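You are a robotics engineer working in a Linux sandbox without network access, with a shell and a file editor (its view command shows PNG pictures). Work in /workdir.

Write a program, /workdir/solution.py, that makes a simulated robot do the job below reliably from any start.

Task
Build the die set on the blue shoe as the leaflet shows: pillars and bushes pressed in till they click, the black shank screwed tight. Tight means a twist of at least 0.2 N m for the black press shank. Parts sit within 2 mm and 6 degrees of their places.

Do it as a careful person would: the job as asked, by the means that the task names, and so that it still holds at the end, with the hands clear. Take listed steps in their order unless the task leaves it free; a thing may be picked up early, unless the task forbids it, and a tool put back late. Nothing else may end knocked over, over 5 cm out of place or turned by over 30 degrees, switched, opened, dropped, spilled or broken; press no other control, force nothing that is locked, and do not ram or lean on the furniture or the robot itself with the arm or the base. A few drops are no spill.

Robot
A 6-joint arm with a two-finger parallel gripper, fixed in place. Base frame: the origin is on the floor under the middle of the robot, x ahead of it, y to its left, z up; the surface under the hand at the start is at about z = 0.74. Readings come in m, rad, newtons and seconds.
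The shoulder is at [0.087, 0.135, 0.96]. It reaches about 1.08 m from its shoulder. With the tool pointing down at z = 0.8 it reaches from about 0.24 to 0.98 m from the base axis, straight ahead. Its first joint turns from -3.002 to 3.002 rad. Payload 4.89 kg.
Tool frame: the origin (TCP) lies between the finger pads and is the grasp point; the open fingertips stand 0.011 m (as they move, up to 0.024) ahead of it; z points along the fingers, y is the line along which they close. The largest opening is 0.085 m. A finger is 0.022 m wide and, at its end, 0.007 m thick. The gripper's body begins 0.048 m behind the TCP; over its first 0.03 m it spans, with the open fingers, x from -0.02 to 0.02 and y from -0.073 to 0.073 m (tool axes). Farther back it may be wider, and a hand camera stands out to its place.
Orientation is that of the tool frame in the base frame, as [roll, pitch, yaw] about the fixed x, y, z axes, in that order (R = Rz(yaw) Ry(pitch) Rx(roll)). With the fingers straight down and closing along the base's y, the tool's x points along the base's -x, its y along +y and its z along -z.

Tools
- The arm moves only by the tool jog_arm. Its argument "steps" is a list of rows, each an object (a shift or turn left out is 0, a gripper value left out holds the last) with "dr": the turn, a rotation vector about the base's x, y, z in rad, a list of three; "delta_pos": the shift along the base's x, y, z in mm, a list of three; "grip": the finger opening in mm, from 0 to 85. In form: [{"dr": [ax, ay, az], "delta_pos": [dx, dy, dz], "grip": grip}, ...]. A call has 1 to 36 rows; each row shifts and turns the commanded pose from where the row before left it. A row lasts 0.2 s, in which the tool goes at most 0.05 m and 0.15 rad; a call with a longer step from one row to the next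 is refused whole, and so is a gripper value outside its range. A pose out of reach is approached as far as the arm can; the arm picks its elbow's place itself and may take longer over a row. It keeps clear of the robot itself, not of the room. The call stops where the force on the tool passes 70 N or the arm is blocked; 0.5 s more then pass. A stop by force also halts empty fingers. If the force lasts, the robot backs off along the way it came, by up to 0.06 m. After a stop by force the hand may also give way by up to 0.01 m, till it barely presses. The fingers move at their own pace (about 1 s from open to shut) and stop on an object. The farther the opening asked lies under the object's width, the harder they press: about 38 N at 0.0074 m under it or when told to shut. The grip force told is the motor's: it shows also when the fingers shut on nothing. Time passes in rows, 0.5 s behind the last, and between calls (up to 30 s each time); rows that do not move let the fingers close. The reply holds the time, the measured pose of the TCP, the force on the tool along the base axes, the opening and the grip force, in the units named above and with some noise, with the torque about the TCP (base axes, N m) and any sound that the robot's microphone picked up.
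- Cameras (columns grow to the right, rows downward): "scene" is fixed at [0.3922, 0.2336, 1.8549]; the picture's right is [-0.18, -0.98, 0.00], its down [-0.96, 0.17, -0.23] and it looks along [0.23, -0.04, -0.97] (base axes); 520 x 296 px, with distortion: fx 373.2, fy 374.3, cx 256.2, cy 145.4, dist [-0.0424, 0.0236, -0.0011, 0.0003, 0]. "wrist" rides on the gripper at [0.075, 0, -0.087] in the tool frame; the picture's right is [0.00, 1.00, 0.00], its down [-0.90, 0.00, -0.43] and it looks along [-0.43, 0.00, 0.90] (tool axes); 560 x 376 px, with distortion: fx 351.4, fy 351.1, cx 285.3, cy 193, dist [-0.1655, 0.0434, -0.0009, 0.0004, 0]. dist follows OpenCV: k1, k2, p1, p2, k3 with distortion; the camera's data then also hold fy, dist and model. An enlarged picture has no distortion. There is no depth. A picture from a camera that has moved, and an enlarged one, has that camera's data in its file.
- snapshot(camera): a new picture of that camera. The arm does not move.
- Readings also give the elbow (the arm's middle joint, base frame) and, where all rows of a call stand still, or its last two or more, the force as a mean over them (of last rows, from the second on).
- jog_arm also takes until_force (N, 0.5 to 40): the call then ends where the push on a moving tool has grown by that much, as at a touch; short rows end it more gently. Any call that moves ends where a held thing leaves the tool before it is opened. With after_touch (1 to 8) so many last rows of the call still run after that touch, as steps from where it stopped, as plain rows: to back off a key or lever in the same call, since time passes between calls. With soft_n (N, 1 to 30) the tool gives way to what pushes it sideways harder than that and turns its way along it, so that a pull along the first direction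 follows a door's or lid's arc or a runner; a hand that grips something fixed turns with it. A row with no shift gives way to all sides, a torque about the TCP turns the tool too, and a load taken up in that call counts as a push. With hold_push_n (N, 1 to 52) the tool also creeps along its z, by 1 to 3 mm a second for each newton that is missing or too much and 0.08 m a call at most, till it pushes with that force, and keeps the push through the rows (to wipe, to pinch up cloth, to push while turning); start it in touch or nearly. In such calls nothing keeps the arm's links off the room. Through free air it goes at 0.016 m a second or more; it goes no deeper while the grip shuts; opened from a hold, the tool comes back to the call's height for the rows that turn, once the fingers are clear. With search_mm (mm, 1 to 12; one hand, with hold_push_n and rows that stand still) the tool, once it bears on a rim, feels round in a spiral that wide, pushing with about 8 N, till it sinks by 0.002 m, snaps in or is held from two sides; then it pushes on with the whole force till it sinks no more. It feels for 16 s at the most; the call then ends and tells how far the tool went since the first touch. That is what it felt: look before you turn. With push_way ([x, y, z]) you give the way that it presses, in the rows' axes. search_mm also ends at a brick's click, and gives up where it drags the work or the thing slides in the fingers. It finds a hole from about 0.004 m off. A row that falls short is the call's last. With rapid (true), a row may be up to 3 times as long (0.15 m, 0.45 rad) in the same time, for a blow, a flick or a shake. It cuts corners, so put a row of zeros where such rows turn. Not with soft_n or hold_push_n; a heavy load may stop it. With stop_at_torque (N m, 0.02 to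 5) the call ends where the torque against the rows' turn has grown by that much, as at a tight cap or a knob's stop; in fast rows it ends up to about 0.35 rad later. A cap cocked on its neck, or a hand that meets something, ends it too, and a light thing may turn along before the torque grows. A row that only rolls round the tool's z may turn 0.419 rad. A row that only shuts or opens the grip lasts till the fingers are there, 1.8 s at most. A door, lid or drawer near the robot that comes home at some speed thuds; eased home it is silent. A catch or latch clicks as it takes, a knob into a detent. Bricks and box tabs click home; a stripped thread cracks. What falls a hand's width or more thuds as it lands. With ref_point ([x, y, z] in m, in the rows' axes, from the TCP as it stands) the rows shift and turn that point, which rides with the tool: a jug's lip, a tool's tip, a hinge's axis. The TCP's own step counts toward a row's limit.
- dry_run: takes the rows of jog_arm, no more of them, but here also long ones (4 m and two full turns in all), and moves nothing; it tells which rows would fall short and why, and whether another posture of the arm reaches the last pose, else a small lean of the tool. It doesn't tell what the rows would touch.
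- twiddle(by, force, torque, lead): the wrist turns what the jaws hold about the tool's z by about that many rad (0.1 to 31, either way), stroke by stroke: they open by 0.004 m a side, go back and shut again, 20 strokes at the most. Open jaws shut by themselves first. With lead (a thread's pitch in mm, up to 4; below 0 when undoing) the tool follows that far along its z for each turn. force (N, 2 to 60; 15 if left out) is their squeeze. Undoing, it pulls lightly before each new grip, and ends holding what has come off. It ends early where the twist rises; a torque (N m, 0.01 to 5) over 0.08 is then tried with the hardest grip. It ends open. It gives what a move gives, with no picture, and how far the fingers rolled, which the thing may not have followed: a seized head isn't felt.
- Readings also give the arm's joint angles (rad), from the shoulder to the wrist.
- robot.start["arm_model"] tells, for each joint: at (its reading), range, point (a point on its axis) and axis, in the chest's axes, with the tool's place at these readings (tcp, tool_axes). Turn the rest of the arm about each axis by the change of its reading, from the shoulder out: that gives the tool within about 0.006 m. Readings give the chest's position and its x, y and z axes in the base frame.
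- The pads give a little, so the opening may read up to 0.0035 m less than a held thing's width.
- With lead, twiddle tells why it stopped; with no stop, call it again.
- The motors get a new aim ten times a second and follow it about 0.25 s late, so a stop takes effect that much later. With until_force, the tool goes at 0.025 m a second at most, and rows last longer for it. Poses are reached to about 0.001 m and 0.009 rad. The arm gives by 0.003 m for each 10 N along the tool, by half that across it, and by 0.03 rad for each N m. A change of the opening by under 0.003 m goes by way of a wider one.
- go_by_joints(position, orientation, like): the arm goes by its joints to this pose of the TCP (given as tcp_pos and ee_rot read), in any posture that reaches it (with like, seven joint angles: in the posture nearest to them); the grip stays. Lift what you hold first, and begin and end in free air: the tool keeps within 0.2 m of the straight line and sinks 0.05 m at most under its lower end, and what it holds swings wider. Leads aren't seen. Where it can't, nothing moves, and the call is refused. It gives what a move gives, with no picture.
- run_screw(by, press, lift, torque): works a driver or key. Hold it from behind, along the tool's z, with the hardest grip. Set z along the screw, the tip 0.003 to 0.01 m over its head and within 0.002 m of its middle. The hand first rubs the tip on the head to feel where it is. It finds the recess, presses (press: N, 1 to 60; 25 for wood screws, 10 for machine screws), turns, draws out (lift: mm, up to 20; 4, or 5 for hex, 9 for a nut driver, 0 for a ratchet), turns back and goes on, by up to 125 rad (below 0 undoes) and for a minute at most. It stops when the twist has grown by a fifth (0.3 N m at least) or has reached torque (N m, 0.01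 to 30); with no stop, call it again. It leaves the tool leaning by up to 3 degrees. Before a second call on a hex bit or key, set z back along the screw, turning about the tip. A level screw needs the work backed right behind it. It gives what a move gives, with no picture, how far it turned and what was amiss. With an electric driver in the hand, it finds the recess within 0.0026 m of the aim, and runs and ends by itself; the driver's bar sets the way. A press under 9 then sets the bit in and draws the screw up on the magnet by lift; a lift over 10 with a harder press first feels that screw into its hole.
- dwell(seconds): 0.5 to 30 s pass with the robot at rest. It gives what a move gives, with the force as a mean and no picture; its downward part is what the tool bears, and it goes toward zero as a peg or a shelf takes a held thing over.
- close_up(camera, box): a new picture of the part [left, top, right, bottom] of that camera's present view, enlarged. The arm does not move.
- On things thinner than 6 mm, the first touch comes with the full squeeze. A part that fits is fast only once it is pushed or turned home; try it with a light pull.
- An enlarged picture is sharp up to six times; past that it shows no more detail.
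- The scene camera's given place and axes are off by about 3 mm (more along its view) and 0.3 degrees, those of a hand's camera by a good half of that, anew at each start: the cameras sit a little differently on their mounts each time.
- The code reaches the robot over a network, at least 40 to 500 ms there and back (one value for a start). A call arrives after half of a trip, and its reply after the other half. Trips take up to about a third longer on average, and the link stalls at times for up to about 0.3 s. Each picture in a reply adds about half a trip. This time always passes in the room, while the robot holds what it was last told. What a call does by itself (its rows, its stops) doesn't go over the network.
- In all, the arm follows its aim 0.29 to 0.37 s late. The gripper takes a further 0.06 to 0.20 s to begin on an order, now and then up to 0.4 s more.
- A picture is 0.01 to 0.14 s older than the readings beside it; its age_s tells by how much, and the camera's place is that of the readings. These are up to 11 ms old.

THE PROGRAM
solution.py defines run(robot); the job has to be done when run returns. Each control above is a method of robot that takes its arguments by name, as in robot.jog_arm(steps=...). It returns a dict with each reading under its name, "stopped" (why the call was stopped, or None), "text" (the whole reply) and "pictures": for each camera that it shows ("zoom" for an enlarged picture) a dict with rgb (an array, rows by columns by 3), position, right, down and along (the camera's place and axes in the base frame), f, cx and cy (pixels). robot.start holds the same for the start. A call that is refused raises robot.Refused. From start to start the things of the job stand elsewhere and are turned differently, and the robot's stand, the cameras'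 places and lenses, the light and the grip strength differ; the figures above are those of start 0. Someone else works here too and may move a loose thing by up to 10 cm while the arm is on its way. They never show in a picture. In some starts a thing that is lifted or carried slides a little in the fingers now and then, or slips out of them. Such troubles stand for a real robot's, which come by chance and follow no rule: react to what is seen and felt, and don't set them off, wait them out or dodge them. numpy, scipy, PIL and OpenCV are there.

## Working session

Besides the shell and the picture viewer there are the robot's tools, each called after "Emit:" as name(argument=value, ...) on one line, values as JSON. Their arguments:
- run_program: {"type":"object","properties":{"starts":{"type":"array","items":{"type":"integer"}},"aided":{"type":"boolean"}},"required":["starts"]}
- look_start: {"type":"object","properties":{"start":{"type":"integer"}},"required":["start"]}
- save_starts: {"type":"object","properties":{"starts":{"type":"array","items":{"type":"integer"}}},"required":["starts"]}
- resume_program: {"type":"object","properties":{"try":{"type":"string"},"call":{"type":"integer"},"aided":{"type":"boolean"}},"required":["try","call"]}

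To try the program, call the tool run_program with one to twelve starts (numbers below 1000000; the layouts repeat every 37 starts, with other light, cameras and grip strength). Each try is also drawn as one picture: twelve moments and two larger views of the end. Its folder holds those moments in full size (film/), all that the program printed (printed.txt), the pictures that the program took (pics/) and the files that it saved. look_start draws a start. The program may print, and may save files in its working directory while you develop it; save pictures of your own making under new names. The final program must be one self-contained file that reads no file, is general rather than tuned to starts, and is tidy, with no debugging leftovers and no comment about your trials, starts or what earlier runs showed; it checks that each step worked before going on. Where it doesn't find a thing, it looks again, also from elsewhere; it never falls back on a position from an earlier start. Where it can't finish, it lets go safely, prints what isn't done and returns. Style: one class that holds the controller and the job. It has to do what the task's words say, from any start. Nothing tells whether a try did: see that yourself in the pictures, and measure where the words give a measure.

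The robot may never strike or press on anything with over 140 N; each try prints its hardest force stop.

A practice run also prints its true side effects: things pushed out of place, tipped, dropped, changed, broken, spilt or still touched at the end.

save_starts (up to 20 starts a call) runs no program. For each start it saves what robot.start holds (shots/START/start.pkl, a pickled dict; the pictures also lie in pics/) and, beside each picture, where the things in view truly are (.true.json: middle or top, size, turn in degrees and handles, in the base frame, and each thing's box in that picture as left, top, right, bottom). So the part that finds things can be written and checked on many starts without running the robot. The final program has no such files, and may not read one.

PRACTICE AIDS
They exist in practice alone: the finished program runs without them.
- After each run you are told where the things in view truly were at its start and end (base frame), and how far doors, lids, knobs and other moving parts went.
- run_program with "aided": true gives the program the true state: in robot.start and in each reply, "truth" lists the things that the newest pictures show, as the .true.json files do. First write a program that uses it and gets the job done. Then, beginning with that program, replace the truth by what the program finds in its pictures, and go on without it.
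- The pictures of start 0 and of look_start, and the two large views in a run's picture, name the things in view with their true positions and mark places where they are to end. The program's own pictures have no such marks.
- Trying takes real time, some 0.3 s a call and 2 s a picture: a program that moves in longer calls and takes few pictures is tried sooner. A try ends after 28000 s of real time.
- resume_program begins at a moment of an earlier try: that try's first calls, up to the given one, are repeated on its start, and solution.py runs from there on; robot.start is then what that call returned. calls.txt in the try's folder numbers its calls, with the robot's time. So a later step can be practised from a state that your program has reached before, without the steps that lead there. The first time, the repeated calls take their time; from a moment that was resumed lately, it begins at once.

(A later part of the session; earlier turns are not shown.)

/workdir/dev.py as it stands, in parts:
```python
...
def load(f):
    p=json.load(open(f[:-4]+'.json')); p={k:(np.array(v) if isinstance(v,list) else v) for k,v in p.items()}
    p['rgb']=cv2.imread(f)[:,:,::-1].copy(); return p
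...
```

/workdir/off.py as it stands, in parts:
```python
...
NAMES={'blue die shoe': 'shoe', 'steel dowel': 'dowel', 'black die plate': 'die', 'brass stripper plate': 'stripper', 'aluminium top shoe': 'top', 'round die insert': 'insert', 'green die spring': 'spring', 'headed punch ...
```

```bash
cd /workdir && cat src/x_exp.py src/x_collect.py src/y_debug.py src/z_tail.py off.py dev.py lib0.py t4.py lg mos.py
```

```text
    def say(self, tag, reply=None):
        r = reply or self.reply
        extra = [l for l in r['text'].split('\n') if not l.startswith(('clock', 'tcp_pos', 'ee_rot', 'force', 'mean force', 'moment', 'opening', 'grip_force', 'joint', 'elbow', 'chest'))]
        pos = self.frame_of(self.held)[:3, 3] if self.held else self.tool[:3, 3]
        self.note(tag, pos / MM, self.force, r['moment'], 'open %.1f' % (r['opening'] / MM), r['grip_force'], extra)

    def pick(self, part, yaw, width, tip):
        frame = self.frame_of(part)
        top = apply(frame, UP * height_of(part.kind))
        self.travel(self.viewpoint(top, 0.22, yaw, 0), grip=85 * MM)
        part.frame, m = self.measure(part, [self.look(self.envelope(part.kind, frame, 6 * MM))], 5 * MM)
        frame = part.frame
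        if 'size' in SHAPES[part.kind]:
            yaw = yaw + wrap(yaw_of(frame) - yaw, np.pi)
        goal = pose(apply(frame, UP * (tip + fingertip(width))), tool_rotation(yaw))
        clear = height_of(part.kind) - tip + 12 * MM
        self.glide(self.raised(goal, max(clear, self.aim[2, 3] - goal[2, 3])), self.raised(goal, clear), grip=width + 14 * MM)
        self.glide(goal, step=0.01)
        self.settle(goal)
        self.say('down')
        self.set_grip(0)
        self.say('gripped')
        part.frame = np.linalg.inv(self.tool) @ frame
        part.frame[1, 3] = 0
        self.held = part
        self.glide(self.raised(self.aim, 0.04), step=0.012, rest=3)
        self.say('lifted')
        self.in_hand(part)

    def in_hand(self, part):
        frame = self.frame_of(part)
        view = self.look(self.envelope(part.kind, frame, 3 * MM))
        sights = self.sights([view], part)
        def place(v, sight):
            return self.tool @ pose(v[:3], turn(v[3:])) @ part.frame @ sight.offset
        v, m = self.polish(sights, place, np.zeros(6), [MM, .3 * MM, MM, .003, .02, .003], (5, 3, 2, 1.5, 1))
        self.note('inhand', part.kind, v / MM, m, views=[view], sights=sights, frame=place(v, Record(offset=np.eye(4))))

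    def seat(self, part, carrier, spot, entry, yaw, press, stop=0.0):
        def goal_for():
            slot = self.frame_of(carrier) @ pose(np.array(spot) * MM)
            own = pose((0, 0, 0), tool_rotation(yaw)) @ part.frame
            spin = wrap(yaw_of(own) - yaw_of(slot))
            if 'size' in SHAPES[part.kind]:
                spin = np.round(spin / np.pi) * np.pi
            return slot @ upright(0, 0, 0, spin) @ np.linalg.inv(part.frame), upright(*np.array(spot) * MM, spin)
        goal, _ = goal_for()
        self.travel(self.raised(goal, entry + 0.03))
        self.in_hand(part)
        carrier.frame, m = self.measure(carrier, [self.look(self.envelope(carrier.kind, carrier.frame, 4 * MM))], 3 * MM)
        goal, local = goal_for()
        self.glide(self.raised(goal, entry + 3 * MM), step=0.012)
        self.settle(self.raised(goal, entry + 3 * MM), part.frame[:3, 3])
        self.note('goal', (goal @ part.frame)[:3, 3] / MM)
        self.say('above')
        self.glide(self.raised(self.aim, -entry - 3 * MM + stop - (0 if stop else 8 * MM)), step=0.004, until_force=8)
        self.say('lowered')
        for f in press:
            self.jog([{'delta_pos': [0, 0, 0]}] * 10, hold_push_n=f)
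            self.say('pressed %d' % f)
        if press:
            self.glide(self.tool)
        self.set_grip(self.opening + 14 * MM)
        self.say('released')
        self.held = None
        part.carrier, part.frame = carrier, local
        self.glide(self.raised(self.aim, 0.02), self.raised(self.aim, 0.12), step=0.02, grip=None)
        top = apply(self.frame_of(part), UP * height_of(part.kind))
        self.travel(self.viewpoint(top, 0.24, yaw, 0.25), grip=85 * MM)
        view = self.look(self.envelope(part.kind, self.frame_of(part), 8 * MM))
        sights = self.sights([view], part, [part])
        frame = self.frame_of(part)
        def place(v, sight):
            return pose(UP * v[0]) @ frame
        v, m = self.search(sights, place, [np.arange(-10, 10, .25) * MM], .3 * MM)
        self.note('height', part.kind, v / MM, m, views=[view], sights=sights, frame=place(v, None))

    def run(self):
        self.lens = self.view_of(self.robot.start['pictures']['wrist'])
        self.lens_in_tool = np.linalg.inv(self.tool) @ self.lens.frame
        self.note(self.arm, self.lens_in_tool * 1000)
        names = {'blue die shoe': 'shoe', 'steel dowel': 'dowel', 'black die plate': 'die', 'brass stripper plate': 'stripper', 'aluminium top shoe': 'top', 'round die insert': 'insert', 'green die spring': 'spring', 'headed punch': 'punch', 'guide pillar': 'pillar', 'bronze guide bush': 'bush'}
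        P = {}
        for t in self.robot.start['truth']:
            part = Record(kind=names[t['name']], frame=upright(*t['centre'][:2], t['foot_top_z'][0], np.radians(t['yaw'])), carrier=None)
            self.parts.append(part); P.setdefault(part.kind, []).append(part)
        shank = Record(kind='shank', frame=upright(0.7652, 0.0883, TABLE), carrier=None); self.parts.append(shank)
        shoe, top = P['shoe'][0], P['top'][0]
        self.calibrate(shoe)
        a = yaw_of(shoe.frame); rack = np.radians(-66)
        for part, spot in zip(P['pillar'], PILLAR_HOLES):
            self.pick(part, rack + np.pi, 16 * MM, 82 * MM)
            self.seat(part, shoe, (*spot, 4), 18 * MM, a + np.pi / 2, (15, 25, 35, 45))
        for part, spot in zip(P['dowel'], DOWEL_HOLES):
            self.pick(part, rack + np.pi, 10 * MM, 28 * MM)
            self.seat(part, shoe, (*spot, 10), 12 * MM, a + (np.pi if spot[0] > 0 else 0), (15,))
        self.pick(P['die'][0], yaw_of(P['die'][0].frame), 50 * MM, 3 * MM)
        self.seat(P['die'][0], shoe, (0, 0, 22), 32 * MM, a, ())
        for part, spot in zip(P['insert'], PUNCH_HOLES):
            self.pick(part, 0, 16 * MM, 7 * MM)
            self.seat(part, shoe, (*spot, 22), 14 * MM, a + (np.pi if spot[0] > 0 else 0), (), 8 * MM)
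        self.pick(P['stripper'][0], yaw_of(P['stripper'][0].frame), 50 * MM, 3 * MM)
        self.seat(P['stripper'][0], shoe, (0, 0, 36), 18 * MM, a, ())
        for part, spot in zip(P['spring'], PILLAR_HOLES):
            self.pick(part, 0.5, 31 * MM, 30 * MM)
            self.seat(part, shoe, (*spot, 22), 94 * MM, a + np.pi / 2, ())
        for part, spot in zip(P['bush'], PILLAR_HOLES):
            self.pick(part, 0, 28 * MM, 18.5 * MM)
            self.seat(part, top, (*spot, 1), 17 * MM, yaw_of(top.frame) - np.pi / 2, (15, 25, 35, 45))
        self.pick(top, yaw_of(top.frame) - np.pi, 50 * MM, 3 * MM)
        self.seat(top, shoe, (0, 0, 72), 44 * MM, a, ())
        for part, spot in zip(P['punch'], PUNCH_HOLES):
            self.pick(part, 0, 13 * MM, 42 * MM)
            self.seat(part, shoe, (*spot, 40), 50 * MM, a + np.pi / 2, (), 9 * MM)
        self.pick(shank, 0, 25 * MM, 28 * MM)
        goal = shoe.frame @ pose((0, 0, 90 * MM))
        goal = pose(goal[:3, 3] - tool_rotation(0) @ shank.frame[:3, 3], tool_rotation(0))
        self.travel(self.raised(goal, 0.02))
        self.glide(self.raised(goal, 3 * MM))
        self.settle(self.raised(goal, 3 * MM), shank.frame[:3, 3])
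        self.say('above')
        self.glide(self.raised(self.aim, -15 * MM), step=0.003, until_force=6)
        self.say('lowered')
        self.robot.close_up(camera='wrist', box=[200, 150, 370, 330])

    def run(self):
        import json
        self.lens = self.view_of(self.robot.start['pictures']['wrist'])
        self.lens_in_tool = np.linalg.inv(self.tool) @ self.lens.frame
        truth = {}
        def keep(r):
            for t in r.get('truth', []):
                truth[t['name'] + str(t['centre'])] = t
        keep(self.robot.start)
        tools = []
        spots = [(0.42, 0.27, 1.1, 0), (0.45, 0.18, 0, -0.15), (0.45, -0.05, 0, -0.15), (0.45, -0.28, 0, -0.15), (0.42, -0.5, -0.3, -0.15),
                 (0.6, -0.5, -0.6, -0.1), (0.6, -0.33, 0, -0.1), (0.6, -0.1, 0, -0.1), (0.6, 0.13, 0, -0.1), (0.6, 0.27, 0.9, 0),
                 (0.72, 0.27, 0.4, -0.05), (0.77, 0.08, 0.1, -0.05), (0.77, -0.13, -0.15, -0.05), (0.72, -0.34, -0.4, -0.05)]
        for x, y, yaw, lean in spots:
            goal = self.viewpoint(np.array([x, y, 1.10]), 0, yaw, lean)
            self.glide(goal, rest=1)
            keep(self.robot.snapshot(camera='wrist')); tools.append(self.tool.tolist())
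        t = [t for t in truth.values() if t['name'] == 'blue die shoe'][0]
        frame = upright(*t['centre'][:2], TABLE, np.radians(t['yaw']))
        centre = apply(frame, UP * 0.022); heading = np.arctan2(centre[1], centre[0])
        for yaw, lean, distance in ((-1.5, 0.0, 0.22), (0.0, 0.4, 0.3), (0.0, -0.3, 0.24), (0, 0, 0.19), (1.5, 0.0, 0.22), (2.4, 0, 0.22)):
            goal = self.viewpoint(centre, distance, heading + yaw, lean)
            if self.reachable(goal) and goal[0, 3] < 0.86:
                self.glide(goal, rest=2)
                self.look(self.envelope('shoe', frame, 4 * MM)); tools.append(self.tool.tolist())
        json.dump(dict(truth=list(truth.values()), tools=tools), open('data.json', 'w'))

    def note(self, *words, views=(), sights=(), frame=None):
        text = ' '.join(np.array2string(w, precision=2, suppress_small=True) if isinstance(w, np.ndarray) else f'{w:.3f}' if isinstance(w, float) else str(w) for w in words)
        names = []
        for view in views:
            self.drawn = getattr(self, 'drawn', 0) + 1
            im = np.ascontiguousarray((255 * (view.rgb[:, :, ::-1] / 255) ** 0.75).astype(np.uint8))
            for sight in sights:
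                if sight.view is view:
                    for u, v in self.outline(view, sight.kind, frame @ sight.offset, sight.others).pixels:
                        im[int(round(v)), int(round(u))] = (0, 0, 255)
            cv2.putText(im, text[:70], (3, 368), 0, 0.45, (0, 255, 255), 1)
            cv2.imwrite(f'd{self.drawn:03d}.jpg', im, [cv2.IMWRITE_JPEG_QUALITY, 93])
            names.append(f'd{self.drawn:03d}')
        with open('log.txt', 'a') as f:
            f.write(f"{self.reply.get('clock', 0):6.1f} {text} {' '.join(names)}\n")


def run(robot):
    DieSetBuilder(robot).run()
import json,glob,pickle,sys,time
from dev import load
from mos import mos
def build(*names):
    src=''.join(open(f'/workdir/src/{n}.py').read() for n in names)
    g={}; exec(compile(src,'sol','exec'),g); return g
class Fake:
    def __init__(s,i): s.start=pickle.load(open(f'/workdir/shots/{i%37}/start.pkl','rb'))
NAMES={'blue die shoe': 'shoe', 'steel dowel': 'dowel', 'black die plate': 'die', 'brass stripper plate': 'stripper', 'aluminium top shoe': 'top', 'round die insert': 'insert', 'green die spring': 'spring', 'headed punch': 'punch', 'guide pillar': 'pillar', 'bronze guide bush': 'bush','black press shank':'shank','short beech block':'block','drilled beech block':'rack'}
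import json,cv2,numpy as np,glob,pickle
from lib0 import *
def load(f):
    p=json.load(open(f[:-4]+'.json')); p={k:(np.array(v) if isinstance(v,list) else v) for k,v in p.items()}
    p['rgb']=cv2.imread(f)[:,:,::-1].copy(); return p
def rect(pic,c,yaw,z,w,h,res):
    u=(np.arange(int(w/res))-(int(w/res)-1)/2)*res; v=-(np.arange(int(h/res))-(int(h/res)-1)/2)*res
    U,V=np.meshgrid(u,v); cs,sn=np.cos(yaw),np.sin(yaw)
    P=np.c_[(c[0]+cs*U-sn*V).ravel(),(c[1]+sn*U+cs*V).ravel(),np.full(U.size,z)]
    q=proj(pic,P).reshape(*U.shape,2).astype(np.float32)
    return cv2.remap(pic['rgb'],q[...,0],q[...,1],cv2.INTER_CUBIC)
import numpy as np, cv2, pickle
from scipy.spatial.transform import Rotation as Rot
def Rof(rpy): return Rot.from_euler('xyz',rpy).as_matrix()
def down(yaw,pitch=0):
    # yaw 0: camera on the robot's side
    return (Rot.from_euler('z',yaw)*Rot.from_euler('y',-pitch)).as_matrix()@np.diag([-1.,1,-1])
class B:
    def __init__(s,robot):
        s.r=robot; s.last=robot.start
        s.p=np.array(s.last['tcp_pos']); s.R=Rof(s.last['ee_rot'])
    def move(s,p,R=None,grip=None,step=0.045,**kw):
        R=s.R if R is None else R
        d=np.array(p)-s.p; w=Rot.from_matrix(R@s.R.T).as_rotvec()
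        n=max(1,int(np.ceil(max(np.linalg.norm(d)/step,np.linalg.norm(w)/0.14))))
        row={'delta_pos':list(d/n*1000),'dr':list(w/n)}
        if grip is not None: row['grip']=grip
        s.last=s.r.jog_arm(steps=[row]*n+[{}],**kw)
        s.p=np.array(p,float); s.R=R
        return s.last
    def cam_at(s,target,dist,R):
        c=np.array([0.075,0,-0.087]); a=np.array([-0.43,0,0.903])
        return np.array(target)-R@(c+a*dist)
def proj(pic,P):
    P=np.atleast_2d(P)-pic['position']
    x=P@pic['right']/(P@pic['along']); y=P@pic['down']/(P@pic['along'])
    if 'dist' in pic:
        k1,k2,p1,p2,k3=pic['dist']; r2=x*x+y*y; g=1+k1*r2+k2*r2*r2+k3*r2**3
        x,y=x*g+2*p1*x*y+p2*(r2+2*x*x), y*g+p1*(r2+2*y*y)+2*p2*x*y
    return np.c_[pic['cx']+pic['f']*x,pic['cy']+pic.get('fy',pic['f'])*y]
def back(pic,uv,z):
    K=np.array([[pic['f'],0,pic['cx']],[0,pic.get('fy',pic['f']),pic['cy']],[0,0,1]])
    n=cv2.undistortPoints(np.array(uv,float).reshape(-1,1,2),K,np.array(pic.get('dist',np.zeros(5)),float)).reshape(-1,2)
    d=n[:,:1]*pic['right']+n[:,1:]*pic['down']+pic['along']
    return pic['position']+d*((z-pic['position'][2])/d[:,2:])
from off import *
globals().update(build('a_head','b_models','c_geom','d_class','y_debug'))
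DieSetBuilder.note=lambda *a,**k:None
seen={}
for i in [0,2,3,5,6,10,12,13,14,15]:
    d=f'runs/007_start{i}/'; D=json.load(open(d+'data.json'))
    for t in D['truth']:
        if t['name'] not in list(NAMES)[:10]: seen.setdefault(t['name'],[]).append((i,t['centre'],t['size'],t['yaw'],t['tilt']))
    b=DieSetBuilder(Fake(i)); views=[]
    for f,T in zip(sorted(glob.glob(d+'pics/*zoom.png')),D['tools'][14:]):
        b.tool=np.array(T); views.append(b.view_of(load(f)))
    t=[t for t in D['truth'] if t['name']=='blue die shoe'][0]
    shoe=Record(kind='shoe',frame=upright(*t['centre'][:2],TABLE,np.radians(t['yaw'])),carrier=None); b.parts=[shoe]
    start=shoe.frame
    def place(values, sight):
        b.mount = values[:6].copy()
        return pose(values[6:9]) @ start @ upright(0, 0, 0, values[9])
    for zs in (3e-3,1e-6):
        v,m=b.polish(b.sights(views,shoe),place,np.zeros(10),[3*MM]*3+[.005]*3+[3*MM]*2+[zs,.02],(12,10,8,6,4,3,2,1.5,1,.8,.8))
        fr=place(v,None); res=[]
        for w in views:
            u,_=b.polish(b.sights([w],shoe),lambda x,s:pose((x[0],x[1],0))@fr,np.zeros(2),[MM]*2); res+=list(u)
        print(i,np.round(v/MM,1),'%.2f'%m,'res %.2f'%(np.abs(res).max()/MM))
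for k,v in seen.items(): print(k,len(v),v[:2] if 'shank' not in k else [x for x in v if x[0]==3])
#!/bin/bash
cat runs/$1*/log.txt | sed 's/the force on the tool changed by as much as was asked; the commanded pose now lies on the row.s line, as far along as the tool got/TOUCH/' | cut -c1-${2:-200}
import cv2,sys,glob,numpy as np
def mos(files,cols,out,scale=1.0,rot=False,label=True):
    ims=[]
    for f in files:
        im=cv2.imread(f) if isinstance(f,str) else f
        if rot: im=im[::-1,::-1].copy()
        if scale!=1: im=cv2.resize(im,None,fx=scale,fy=scale,interpolation=cv2.INTER_CUBIC if scale>1 else cv2.INTER_AREA)
        if label and isinstance(f,str): cv2.putText(im,f.split('/')[-1][:-4],(4,16),0,0.5,(0,0,255),1)
        ims.append(im)
    h=max(i.shape[0] for i in ims); w=max(i.shape[1] for i in ims)
    rows=(len(ims)+cols-1)//cols
    M=np.zeros((rows*h,cols*w,3),np.uint8)
    for k,i in enumerate(ims): M[k//cols*h:k//cols*h+i.shape[0],k%cols*w:k%cols*w+i.shape[1]]=i
    cv2.imwrite(out,M)
if __name__=='__main__':
    mos(sys.argv[4:],int(sys.argv[2]),sys.argv[1],float(sys.argv[3]))
```

```bash
cd /workdir && ./lg 006 220 | head -150
```

```text
   0.0 namespace(base=array([0.0598, 0.    , 0.9603]), offset=np.float64(0.13403301), span=np.float64(0.8170263357600445), wrist=np.float64(0.14139338738538546), hand=np.float64(0.242)) [[  -1.2  -902.78 -430.09   75.  ]
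 [1000.     -0.52   -1.7    -0.32]
 [   1.31 -430.09  902.78  -87.3 ]
 [   0.      0.      0.   1000.  ]] 
  15.1 measure shoe [-3.04 -1.55  0.  ] 0.585 d001 d002 d003 d004
  15.1 calibrated [ 1.46  1.94  1.97 -4.66 -2.12 -0.48  3.15  1.8   0.99 -1.41] 0.854 [595.11 167.25 740.99] -103.940 4 d005 d006 d007 d008
  19.9 measure pillar [-0.38  0.17  0.  ] 0.780 d009
  29.1 down [772.3 468.8 855.7] [0.1 0.2 0. ] [-0.03, 0.0, -0.01] open 30.5 0.100 [] 
  31.0 gripped [772.3 468.8 855.9] [ 0.26 -0.13  0.03] [0.0, 0.01, -0.01] open 16.0 38.000 [] 
  33.4 lifted [772.63 467.41 789.7 ] [-0.23 -0.2  -1.56] [0.02, 0.01, 0.01] open 16.0 37.600 [] 
  33.4 inhand pillar [ 0.36  0.54 -0.98  3.52  2.79  0.02] 0.800 d010
  39.8 inhand pillar [-0.49  0.24 -1.    4.96  3.5  -0.02] 0.906 d011
  39.8 measure shoe [-0.24 -0.29  0.  ] 0.829 d012
  47.6 goal [610.77 231.02 744.99] 
  47.6 above [610.17 231.35 766.4 ] [-0.5 -0.2 -1.5] [0.0, 0.0, 0.02] open 16.0 37.600 [] 
  50.3 lowered [611.1  231.51 744.2 ] [-0.2  0.6 -2.6] [0.01, 0.01, 0.03] open 16.0 37.700 ['heard: snap', "stopped in row 8: TOUCH"] 
  53.3 pressed 15 [611.18 231.41 744.2 ] [-3.84 -0.85 12.42] [0.01, 0.14, -0.01] open 16.0 37.900 [] 
  56.3 pressed 25 [611.64 231.56 743.8 ] [-5.65 -0.25 21.86] [-0.01, 0.1, -0.03] open 16.0 37.400 [] 
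  59.4 pressed 35 [613.02 230.95 727.  ] [-2.54 -1.16 24.44] [-0.01, 0.06, 0.02] open 16.0 37.800 [] 
  62.4 pressed 45 [614.66 230.73 706.2 ] [-2.   -2.22 31.26] [-0.04, 0.11, -0.01] open 16.0 37.800 [] 
  65.6 released [614.26 230.6  703.3 ] [ 0.08 -0.01 -0.57] [0.04, 0.01, -0.01] open 30.3 0.000 [] 
  70.8 height pillar [0.] 0.811 d013
  76.5 measure pillar [-0.92  0.    0.  ] 0.761 d014
  85.9 down [791.6 425.8 856. ] [-0.2  0.   0.6] [0.01, -0.02, 0.03] open 29.3 0.000 [] 
  87.5 gripped [791.5 425.9 856.2] [-0.04 -0.09  0.12] [0.02, 0.0, 0.01] open 16.3 38.200 [] 
  89.9 lifted [791.35 426.37 790.  ] [-0.4   0.1  -1.51] [0.02, -0.03, -0.01] open 16.3 38.100 [] 
  89.9 inhand pillar [ 0.69  0.17 -1.16 -2.35  2.69  0.  ] 0.917 d015
  96.3 inhand pillar [-0.13 -0.03 -0.81 -0.91  1.67  0.  ] 0.925 d016
  96.3 measure shoe [0.43 0.52 0.  ] 0.872 d017
 104.2 goal [579.43 103.42 744.99] 
 104.2 above [579.07 103.25 766.  ] [ 0.2  0.4 -1.5] [-0.03, 0.0, 0.01] open 16.3 37.700 [] 
 106.7 lowered [579.66 103.15 744.2 ] [ 0.2  0.2 -1.9] [0.0, 0.05, 0.02] open 16.3 37.700 ['heard: snap', "stopped in row 8: TOUCH"] 
 109.8 pressed 15 [579.86 103.15 744.2 ] [-4.17  0.28 12.55] [0.02, 0.16, -0.04] open 16.3 38.000 [] 
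 112.8 pressed 25 [580.17 103.07 743.91] [-6.33  0.39 22.42] [0.0, 0.15, -0.02] open 16.3 37.700 [] 
 115.8 pressed 35 [583.18 102.47 727.11] [-3.77 -0.13 23.89] [0.03, 0.07, 0.02] open 16.3 37.600 [] 
 118.8 pressed 45 [584.59 102.12 707.21] [-1.93 -0.61 31.19] [0.02, 0.09, 0.02] open 16.3 37.100 [] 
 122.0 released [584.09 101.99 703.72] [ 0.08  0.13 -0.97] [0.0, 0.0, 0.02] open 30.0 0.000 [] 
 127.3 height pillar [-1.25] 0.406 d018
 132.9 measure dowel [ 0.14 -0.1   0.  ] 0.617 d019
 141.8 down [810.4 383.2 802.5] [-0.2  0.7 -0.1] [0.02, -0.01, 0.04] open 23.4 0.000 [] 
 143.4 gripped [810.3 383.4 802.3] [ 0.09 -0.11 -0.18] [0.03, 0.02, -0.01] open 9.6 37.700 [] 
 145.8 lifted [810.01 383.85 790.1 ] [-0.07 -0.03 -0.35] [-0.02, -0.01, -0.01] open 9.6 38.000 [] 
 145.8 inhand dowel [ 0.12  0.11 -0.92  1.6   0.48 -0.01] 0.635 d020
 154.6 inhand dowel [-0.43  0.32 -0.74  0.89  0.48 -0.02] 0.702 d021
 154.6 measure shoe [-0.51 -0.47  0.  ] 0.813 d022
 161.3 goal [589.56 203.41 750.99] 
 161.3 above [589.78 203.3  765.7 ] [ 0.   0.  -0.6] [0.0, -0.01, 0.0] open 9.6 37.600 [] 
 163.1 lowered [589.58 203.2  760.3 ] [-0.1  1.  -0.4] [0.02, 0.01, 0.0] open 9.6 37.700 ["stopped in row 4: TOUCH"] 
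 166.1 pressed 15 [589.92 203.31 749.7 ] [-3.92  1.11 11.27] [0.0, 0.14, 0.02] open 9.6 37.900 [] 
 169.4 released [589.65 203.34 749.9 ] [ 0.02 -0.09  0.11] [-0.03, 0.02, -0.01] open 23.5 0.000 [] 
 173.8 height dowel [0.25] 0.742 d023
 181.9 measure dowel [-0.15 -0.31  0.  ] 0.592 d024
 189.6 down [827.6 343.6 801.6] [0.3 0.2 0.2] [-0.01, 0.01, 0.02] open 23.7 0.000 [] 
 191.4 gripped [827.7 343.7 801.8] [-0.03  0.    0.09] [0.02, 0.02, 0.0] open 10.1 37.900 [] 
 193.8 lifted [827.56 343.62 789.6 ] [-0.12  0.06  0.47] [-0.01, 0.0, 0.04] open 10.1 37.700 [] 
 193.8 inhand dowel [ 0.08  0.08 -0.36  2.49  0.61 -0.  ] 0.645 d025
 198.2 inhand dowel [ 0.34 -0.15 -0.74  0.73 -1.89 -0.  ] 0.848 d026
 198.2 measure shoe [-0.24  0.17  0.  ] 0.857 d027
 206.2 goal [599.8  130.79 750.99] 
 206.2 above [600.09 130.66 765.8 ] [ 0.3  0.4 -0.4] [-0.01, 0.01, 0.01] open 10.1 37.500 [] 
 208.4 lowered [600.09 131.46 750.3 ] [0.2 0.3 0.7] [0.0, 0.03, 0.04] open 10.1 37.600 ["stopped in row 6: TOUCH"] 
 211.4 pressed 15 [600.19 131.51 750.1 ] [-1.17 -0.21 13.88] [-0.02, -0.01, -0.01] open 10.1 38.100 [] 
 214.7 released [599.95 131.34 750.3 ] [0.04 0.17 0.32] [0.02, 0.03, 0.02] open 24.3 0.100 [] 
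 219.1 height dowel [0.] 0.870 d028
 223.4 measure die [ 0.54 -0.28  0.  ] 0.817 d029
 232.5 down [756.7 197.4 763.7] [ 0.5 -0.1  0.3] [0.01, 0.01, -0.03] open 64.0 0.100 [] 
 234.9 gripped [756.7 197.6 763.8] [-0.35  0.11  0.5 ] [0.08, -0.1, -0.02] open 49.5 37.900 [] 
 237.3 lifted [756.57 197.64 779.8 ] [-0.15  0.06 -4.12] [0.02, -0.02, 0.01] open 49.5 37.200 [] 
 237.3 inhand die [ 1.25 -0.42 -1.26 -0.42 -3.12  0.17] 0.853 d030
 243.6 inhand die [ 1.22  0.23 -1.67 -1.61 -3.39  0.09] 0.836 d031
 243.6 measure shoe [0.21 0.55 0.  ] 0.860 d032
 251.7 goal [594.77 167.74 762.99] 
 251.7 above [595.31 167.97 798.1 ] [ 0.4  0.4 -4.1] [0.01, -0.02, -0.03] open 49.5 38.000 [] 
 255.0 lowered [594.6  167.02 761.8 ] [-0.9 -0.7 -1.8] [0.06, -0.05, 0.0] open 49.5 37.800 ["stopped in row 11: TOUCH"] 
 256.4 released [594.9  168.02 761.9 ] [ 0.2  -0.1  -0.59] [-0.01, 0.01, 0.0] open 63.7 0.000 [] 
 260.8 height die [0.] 0.673 d033
 266.1 measure insert [ 0.78 -0.01  0.  ] 0.695 d034
 274.8 down [825.5 -77.5 770.5] [ 0.1 -0.2 -1. ] [-0.02, 0.02, 0.02] open 30.5 0.000 [] 
 276.6 gripped [825.5 -77.5 770.5] [ 0.2  -0.09 -0.08] [0.0, -0.01, 0.0] open 15.8 38.200 [] 
 279.0 lifted [824.88 -78.35 780.7 ] [-0.12  0.13 -0.02] [-0.03, 0.01, -0.03] open 15.8 37.400 [] 
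 279.0 inhand insert [ 0.72 -0.04 -1.42  0.17 -4.56  0.  ] 0.841 d035
 285.0 inhand insert [ 0.91  0.46 -1.6  -0.74 -3.55 -0.02] 0.776 d036
 285.0 measure shoe [ 0.17 -0.28  0.  ] 0.874 d037
 290.6 goal [598.36 181.04 762.99] 
 290.6 above [598.43 180.97 780.4 ] [-0.1  0.1  0.5] [0.01, 0.0, -0.01] open 15.8 38.000 [] 
 292.2 lowered [598.06 180.63 770.9 ] [-0.4 -1.4 -0.6] [-0.03, 0.02, -0.01] open 15.8 38.400 [] 
 293.9 released [598.06 180.63 771.  ] [-0.11 -0.22  0.01] [-0.03, -0.03, -0.04] open 30.2 0.000 [] 
 298.3 height insert [-10.] 0.000 d038
 303.5 measure insert [1.39 0.26 0.  ] 0.698 d039
 310.9 down [ 676.4 -209.4  771.8] [ 0.  -0.2  0.1] [-0.03, 0.0, -0.01] open 30.3 0.000 [] 
 312.8 gripped [ 676.4 -209.4  771.8] [-0.01  0.21  0.05] [-0.01, 0.01, 0.02] open 16.1 38.200 [] 
 315.2 lifted [ 675.99 -210.35  779.6 ] [-0.07  0.13  0.03] [0.0, 0.0, 0.02] open 16.1 37.600 [] 
 315.2 inhand insert [ 0.92 -0.09 -1.59  0.26 -4.63  0.  ] 0.838 d040
 320.4 inhand insert [ 1.32 -0.6  -1.39  0.97 -6.32  0.  ] 0.772 d041
 320.4 measure shoe [-0.22 -0.52  0.  ] 0.864 d042
 328.4 goal [591.29 153.37 762.99] 
 328.4 above [591.32 153.66 779.3 ] [-1.   0.  -0.5] [-0.01, 0.0, -0.01] open 16.1 37.900 [] 
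 330.3 lowered [592.04 154.33 774.8 ] [0.7 0.6 0.1] [0.03, -0.01, -0.04] open 16.1 37.600 ["stopped in row 3: TOUCH"] 
 331.9 released [591.74 153.33 774.6 ] [0.14 0.06 0.27] [0.02, -0.02, 0.0] open 29.5 0.100 [] 
 336.4 height insert [-10.] 0.000 d043
 340.2 measure stripper [ 0.44 -0.11  0.  ] 0.862 d044
 349.0 down [484.7 394.1 763.4] [ 0.   0.9 -0.4] [0.03, 0.01, 0.01] open 64.3 0.100 [] 
 351.5 gripped [484.6 394.3 763.5] [-0.14  0.01  0.24] [0.05, -0.13, -0.08] open 49.7 38.100 [] 
 353.9 lifted [484.43 394.5  779.7 ] [ 0.07  0.03 -3.82] [0.01, -0.01, 0.01] open 49.7 37.900 [] 
 353.9 inhand stripper [  0.4   -0.22  -0.22  -0.94 -10.31  -1.59] 0.818 d045
 360.9 inhand stripper [ 0.13  0.23 -1.15 -1.95 -4.8   0.7 ] 0.796 d046
 360.9 measure shoe [0.2  0.55 0.  ] 0.850 d047
 365.4 goal [594.92 167.49 776.99] 
 365.4 above [594.95 167.16 798.2 ] [-0.1  0.1 -3.2] [0.01, -0.02, -0.02] open 49.7 38.000 [] 
 367.6 lowered [594.35 167.16 784.8 ] [ 0.8 -0.5 -2.5] [-0.01, 0.0, 0.02] open 49.7 38.000 ["stopped in row 7: TOUCH"] 
 369.2 released [594.35 167.16 784.9 ] [ 0.04  0.01 -0.85] [-0.03, -0.03, 0.03] open 64.7 0.100 [] 
 373.7 height stripper [8.5] 0.303 d048
 379.6 measure spring [0.84 0.26 0.  ] 0.623 d049
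 383.8 down [444.7 497.1 792.8] [-0.4 -0.3  0.5] [0.0, 0.01, 0.02] open 45.3 0.100 [] 
 385.6 gripped [444.7 497.2 793.2] [0.08 0.37 0.04] [0.01, -0.01, 0.01] open 31.6 38.000 [] 
 388.0 lifted [445.58 496.5  779.2 ] [-0.1   0.01 -1.24] [-0.03, 0.02, -0.01] open 31.6 37.800 [] 
 388.0 inhand spring [  1.33   0.17  -0.83   1.49 -53.35   0.04] 0.728 d050
 392.1 inhand spring [-2.15  0.57  1.8  -0.31  4.13 -0.01] 0.688 d051
 392.1 measure shoe [-0.15 -0.05  0.  ] 0.674 d052
 400.3 goal [611.1  231.39 762.99] 
 400.3 above [611.14 231.76 859.7 ] [ 0.9 -0.3 -0.5] [-0.03, -0.01, 0.03] open 31.6 38.600 [] 
 406.8 lowered [610.94 231.46 761.8 ] [-0.3 -0.1  1.4] [-0.02, 0.0, 0.01] open 31.6 37.800 ["stopped in row 27: TOUCH"] 
 408.4 released [610.24 230.96 762.5 ] [0.32 0.42 0.82] [0.01, 0.01, 0.02] open 45.6 0.100 [] 
 413.4 height spring [0.25] 0.691 d053
 417.1 measure spring [0.45 0.12 0.  ] 0.634 d054
 426.2 down [571.9 561.5 792.9] [-0.4  0.5 -0.1] [-0.01, 0.0, 0.0] open 45.3 0.100 [] 
 427.8 gripped [572.  561.4 793.1] [ 0.02 -0.27  0.13] [0.01, -0.01, -0.03] open 32.1 37.900 [] 
 430.2 lifted [572.77 560.95 779.9 ] [ 0.11 -0.43 -1.11] [0.0, -0.02, 0.0] open 32.1 38.000 [] 
 430.2 inhand spring [-2.07  0.08  2.2   0.96  4.35 -0.01] 0.660 d055
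 435.1 inhand spring [-1.91  0.28  2.03  0.37  2.77 -0.01] 0.666 d056
 435.1 measure shoe [-0.3  -0.35  0.  ] 0.666 d057
 443.3 goal [578.5  103.06 762.99] 
 443.3 above [578.01 102.83 859.9 ] [-1.6  0.  -1.8] [0.02, -0.02, -0.01] open 32.1 37.900 [] 
 449.8 lowered [578.74 102.53 762.  ] [0.7 0.6 1.5] [0.05, -0.05, -0.01] open 32.1 37.800 ["stopped in row 27: TOUCH"] 
 451.4 released [578.71 102.13 762.1 ] [-0.22 -2.27  0.73] [-0.03, 0.04, -0.04] open 46.5 0.100 [] 
 456.4 height spring [1.25] 0.614 d058
 459.5 measure bush [ 0.84 -0.39  0.  ] 0.849 d059
 464.6 down [575.9  23.5 781.7] [-0.1 -0.6  1.1] [0.01, -0.03, -0.01] open 42.5 0.100 [] 
 466.4 gripped [575.7  23.7 782. ] [-0.39  0.2   0.21] [0.02, 0.04, 0.02] open 29.0 37.700 [] 
 468.8 lifted [576.44  23.49 779.6 ] [-0.12  0.26 -0.43] [0.0, -0.01, -0.02] open 29.0 38.300 [] 
 468.8 inhand bush [ 0.79  0.02 -0.87  1.54 -5.82  0.01] 0.911 d060
 473.5 inhand bush [ 0.62 -0.1  -1.41  1.31 -3.78  0.  ] 0.871 d061
 473.5 measure top [0.55 0.91 0.  ] 0.739 d062
 476.5 goal [ 590.03 -256.1   741.  ] 
 476.5 above [ 589.82 -256.26  760.9 ] [ 0.2  0.3 -1.5] [-0.03, -0.01, 0.02] open 29.0 37.400 [] 
 479.0 lowered [ 589.09 -255.88  741.8 ] [ 1.1 -1.7  0.6] [0.07, -0.01, -0.04] open 29.0 38.000 ['heard: snap', "stopped in row 8: TOUCH"] 
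 482.0 pressed 15 [ 589.09 -255.88  741.8 ] [-2.46  1.87 13.27] [0.13, 0.12, -0.04] open 29.0 37.800 [] 
 485.0 pressed 25 [ 589.36 -256.04  739.7 ] [-4.15  3.44 22.2 ] [0.15, 0.21, -0.07] open 29.0 37.600 [] 
 488.1 pressed 35 [ 589.35 -256.    739.6 ] [-6.93  4.94 33.56] [0.31, 0.33, -0.06] open 29.0 38.000 [] 
 491.1 pressed 45 [ 589.43 -255.97  739.6 ] [-8.78  6.93 43.55] [0.37, 0.36, -0.04] open 29.0 38.000 [] 
```

```bash
cd /workdir && python3 mos.py v/a.png 4 0.8 $(ls runs/007_start5/pics/*wrist.png | tail -n 14) && ls runs/007_start5 runs/007_start5/pics | head -60
```

```text
runs/007_start5:
calls.txt
data.json
film
film.png
pics
printed.txt
solution.py

runs/007_start5/pics:
000_scene.json
000_scene.png
000_wrist.json
000_wrist.png
002_wrist.json
002_wrist.png
005_wrist.json
005_wrist.png
007_wrist.json
007_wrist.png
009_wrist.json
009_wrist.png
012_wrist.json
012_wrist.png
014_wrist.json
014_wrist.png
017_wrist.json
017_wrist.png
019_wrist.json
019_wrist.png
021_wrist.json
021_wrist.png
024_wrist.json
024_wrist.png
026_wrist.json
026_wrist.png
029_wrist.json
029_wrist.png
031_wrist.json
031_wrist.png
034_wrist.json
034_wrist.png
036_zoom.json
036_zoom.png
039_zoom.json
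039_zoom.png
041_zoom.json
041_zoom.png
043_wrist.json
043_wrist.png
046_zoom.json
046_zoom.png
049_zoom.json
049_zoom.png
```

View /workdir/v/a.png

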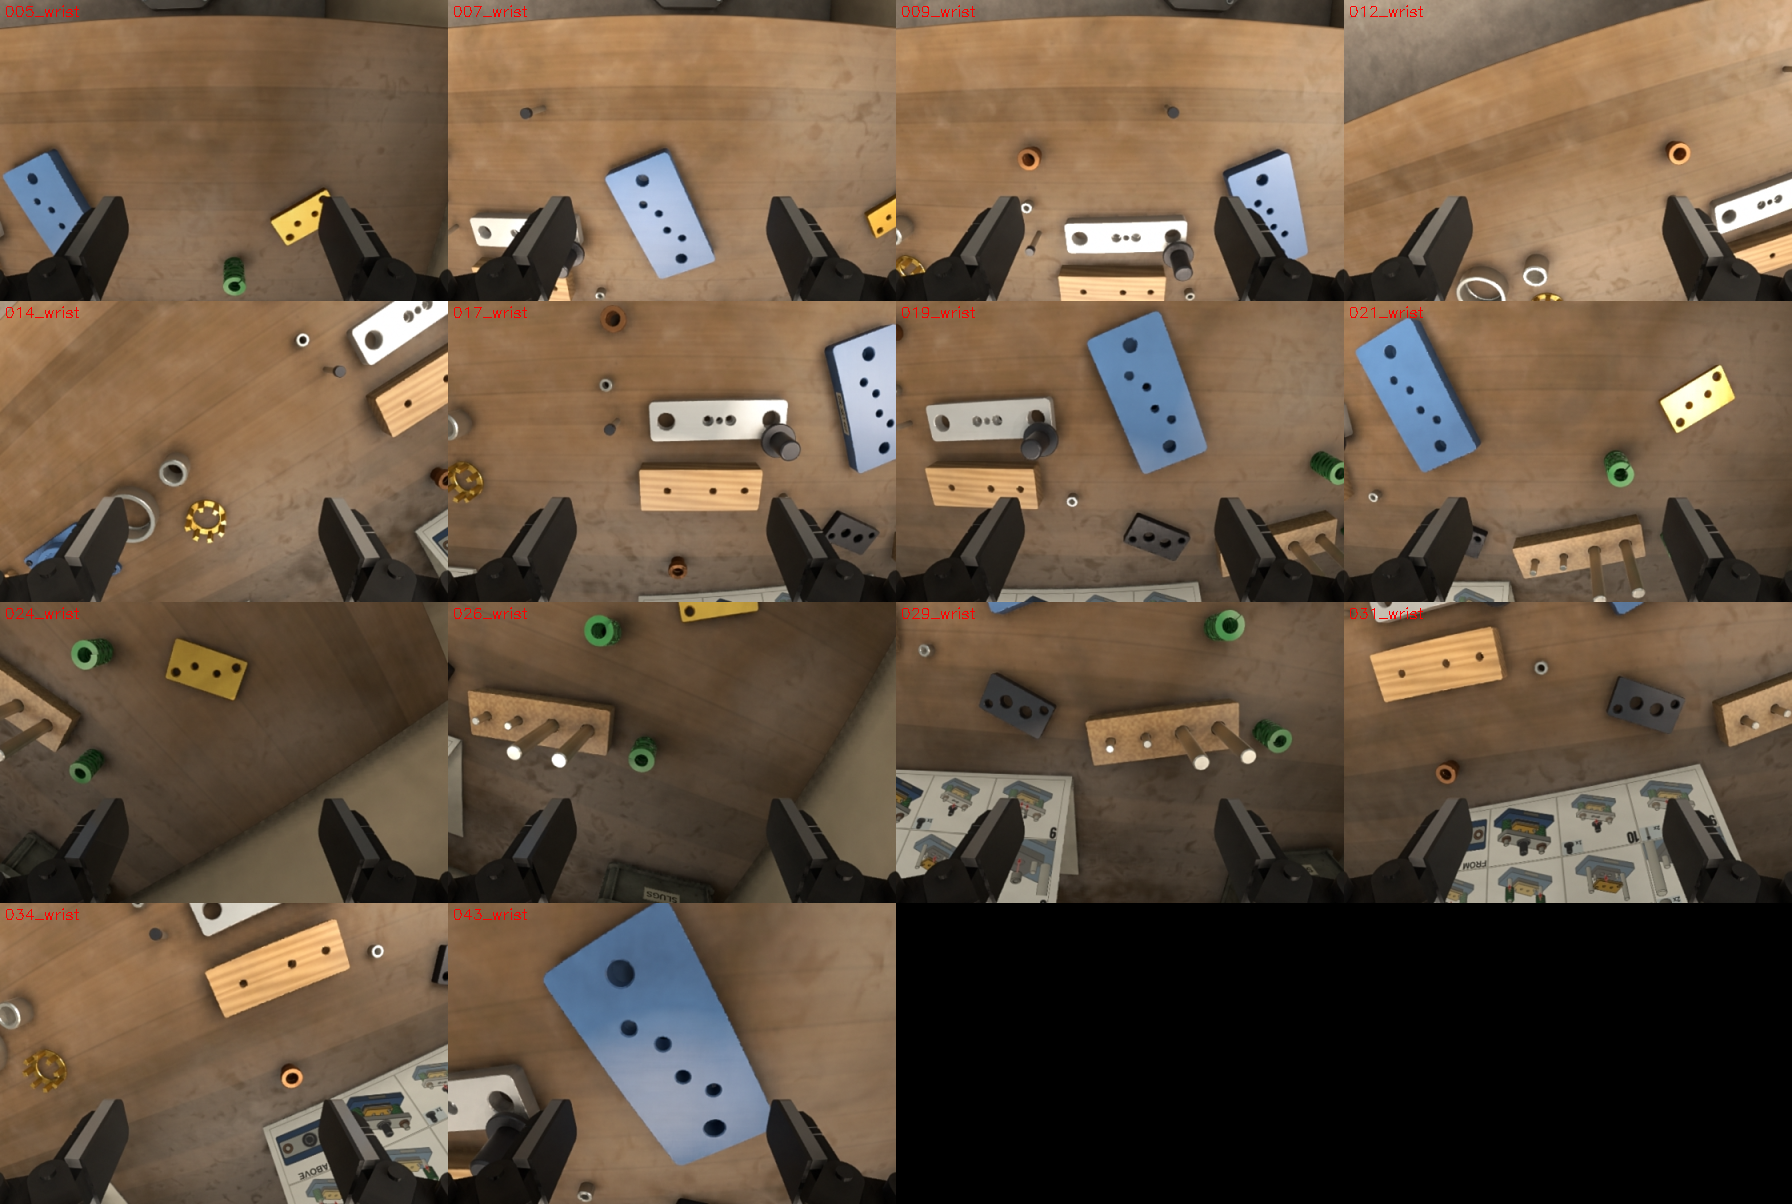

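```bash
cd /workdir && cat > t5.py <<'E'
from off import *
import numpy as np
for i in range(20):
    T={}
    for f in glob.glob(f'shots/{i}/**/*.true.json',recursive=True):
        d=json.load(open(f)); d=d if isinstance(d,list) else d.get('things',d)
        for t in d: T[t['name']+str(t['centre'])]=t
    if glob.glob(f'runs/007_start{i}'):
        for t in json.load(open(f'runs/007_start{i}/data.json'))['truth']: T[t['name']+str(t['centre'])]=t
    out=[]
    for t in T.values():
        k=NAMES.get(t['name'])
        r=np.hypot(t['centre'][0]-.06,t['centre'][1])
        if k and (r>0.88 or t['tilt']>3 or k in('rack',) or (k!='pillar' and k!='dowel' and t['foot_top_z'][0]>0.7425)): out.append(f"{k}({t['centre'][0]:.2f},{t['centre'][1]:.2f}) r{r:.3f}"+(f" tilt{t['tilt']}" if t['tilt']>3 else '')+(f" z{t['foot_top_z'][0]}" if t['foot_top_z'][0]>0.7425 else ''))
    print(i,len([t for t in T.values() if t['name'] in NAMES]),'; '.join(out))
E
python3 t5.py; cat runs/007_start5/data.json | python3 -c "
import json,sys
for t in json.load(sys.stdin)['truth']: print(t['name'],t['centre'],t['size'],t['yaw'],t['tilt'],t['foot_top_z'])"
```

```text
0 18 
1 15 stripper(1.01,0.06) r0.956; spring(0.96,0.35) r0.968; punch(0.97,-0.20) r0.933; bush(0.92,-0.49) r0.987; shank(0.98,-0.08) r0.920
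2 18 die(0.94,0.04) r0.886; stripper(1.01,0.32) r1.001; insert(0.92,-0.44) r0.966; punch(0.93,-0.34) r0.938; bush(0.81,-0.50) r0.905
3 18 die(0.83,0.50) r0.919; pillar(0.92,0.27) r0.897 z0.75; pillar(0.91,0.22) r0.880 z0.75; bush(0.97,-0.10) r0.920; shank(0.85,-0.11) r0.794 tilt104
4 16 punch(0.96,0.01) r0.903; bush(1.00,-0.39) r1.022
5 19 bush(0.91,-0.33) r0.907; shank(0.70,-0.20) r0.668 z0.758; rack(0.87,0.14) r0.825
6 19 bush(0.79,-0.53) r0.899; rack(0.83,0.16) r0.783
7 16 punch(0.94,-0.12) r0.887; spring(0.84,0.53) r0.941; bush(0.96,-0.38) r0.975
8 15 insert(0.86,-0.39) r0.894
9 16 spring(0.82,0.50) r0.908
10 19 punch(0.81,-0.55) r0.929; pillar(0.89,0.29) r0.882 z0.75; bush(0.95,-0.23) r0.920; rack(0.86,0.23) r0.830
11 16 spring(0.95,0.14) r0.901; insert(0.75,-0.57) r0.891
12 19 dowel(0.93,0.14) r0.881 z0.75; dowel(0.94,0.10) r0.882 z0.75; punch(0.96,-0.46) r1.010; insert(0.89,-0.55) r0.989; punch(0.94,-0.17) r0.893; pillar(0.92,0.24) r0.887 z0.75; pillar(0.92,0.19) r0.883 z0.75; bush(0.81,-0.51) r0.908; rack(0.93,0.17) r0.881
13 18 shank(0.59,-0.33) r0.622 z0.758; spring(0.91,0.44) r0.955
14 19 stripper(0.99,0.13) r0.940; insert(0.84,-0.51) r0.938; spring(0.92,0.28) r0.900; shank(0.84,-0.62) r0.993; rack(0.85,0.12) r0.798
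15 19 stripper(0.97,0.32) r0.960; insert(0.83,-0.48) r0.904; bush(0.92,-0.57) r1.033; rack(0.75,0.15) r0.706
16 13 spring(0.94,0.48) r1.001; pillar(0.90,0.34) r0.906 z0.75; pillar(0.90,0.30) r0.890 z0.75
17 16 spring(0.78,0.51) r0.887; bush(0.92,-0.18) r0.881; shank(0.83,-0.43) r0.886
18 16 stripper(0.94,0.30) r0.929; spring(0.82,0.47) r0.893; bush(0.97,-0.39) r0.995
19 16 dowel(0.94,0.00) r0.883 z0.75; insert(0.73,-0.58) r0.883; punch(0.88,-0.36) r0.896; punch(0.92,-0.53) r1.012
blue die shoe [0.647, -0.066, 0.751] [0.18, 0.09, 0.022] 23.0 0 [0.74, 0.762]
steel dowel [0.877, 0.12, 0.772] [0.01, 0.01, 0.044] -77.0 0 [0.75, 0.794]
steel dowel [0.887, 0.078, 0.772] [0.01, 0.01, 0.044] -77.0 0 [0.75, 0.794]
black die plate [0.858, -0.048, 0.747] [0.09, 0.05, 0.014] 65.0 0 [0.74, 0.754]
brass stripper plate [0.649, 0.293, 0.746] [0.09, 0.05, 0.012] 123.0 0 [0.74, 0.752]
aluminium top shoe [0.675, -0.274, 0.749] [0.172, 0.05, 0.018] -88.0 0 [0.74, 0.758]
round die insert [0.793, -0.17, 0.747] [0.016, 0.016, 0.014] 109.0 0 [0.74, 0.754]
green die spring [0.858, 0.286, 0.765] [0.031, 0.031, 0.05] -86.0 0 [0.74, 0.79]
headed punch [0.679, -0.404, 0.765] [0.013, 0.013, 0.05] -33.0 0 [0.74, 0.79]
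round die insert [0.632, -0.414, 0.747] [0.016, 0.016, 0.014] -173.0 0 [0.74, 0.754]
green die spring [0.737, 0.192, 0.765] [0.031, 0.031, 0.05] 141.0 0 [0.74, 0.79]
headed punch [0.494, -0.222, 0.765] [0.013, 0.013, 0.05] 17.0 0 [0.74, 0.79]
guide pillar [0.856, 0.21, 0.806] [0.016, 0.016, 0.112] -77.0 0 [0.75, 0.862]
guide pillar [0.866, 0.165, 0.806] [0.016, 0.016, 0.112] -77.0 0 [0.75, 0.862]
bronze guide bush [0.907, -0.325, 0.753] [0.028, 0.028, 0.026] -147.0 0 [0.74, 0.766]
bronze guide bush [0.556, -0.399, 0.753] [0.028, 0.028, 0.026] 149.0 0 [0.74, 0.766]
black press shank [0.697, -0.201, 0.784] [0.044, 0.044, 0.053] 57.0 0 [0.758, 0.811]
drilled beech block [0.872, 0.144, 0.754] [0.19, 0.06, 0.028] -77.0 0 [0.74, 0.768]
short beech block [0.767, -0.295, 0.754] [0.16, 0.06, 0.028] -90.0 0 [0.74, 0.768]
inner ring [0.677, -0.635, 0.756] [0.037, 0.037, 0.033] -90.0 0 [0.74, 0.773]
outer ring [0.697, -0.735, 0.754] [0.079, 0.079, 0.028] -90.0 0 [0.74, 0.768]
brass cage [0.767, -0.65, 0.752] [0.057, 0.057, 0.024] -90.0 0 [0.74, 0.764]
```

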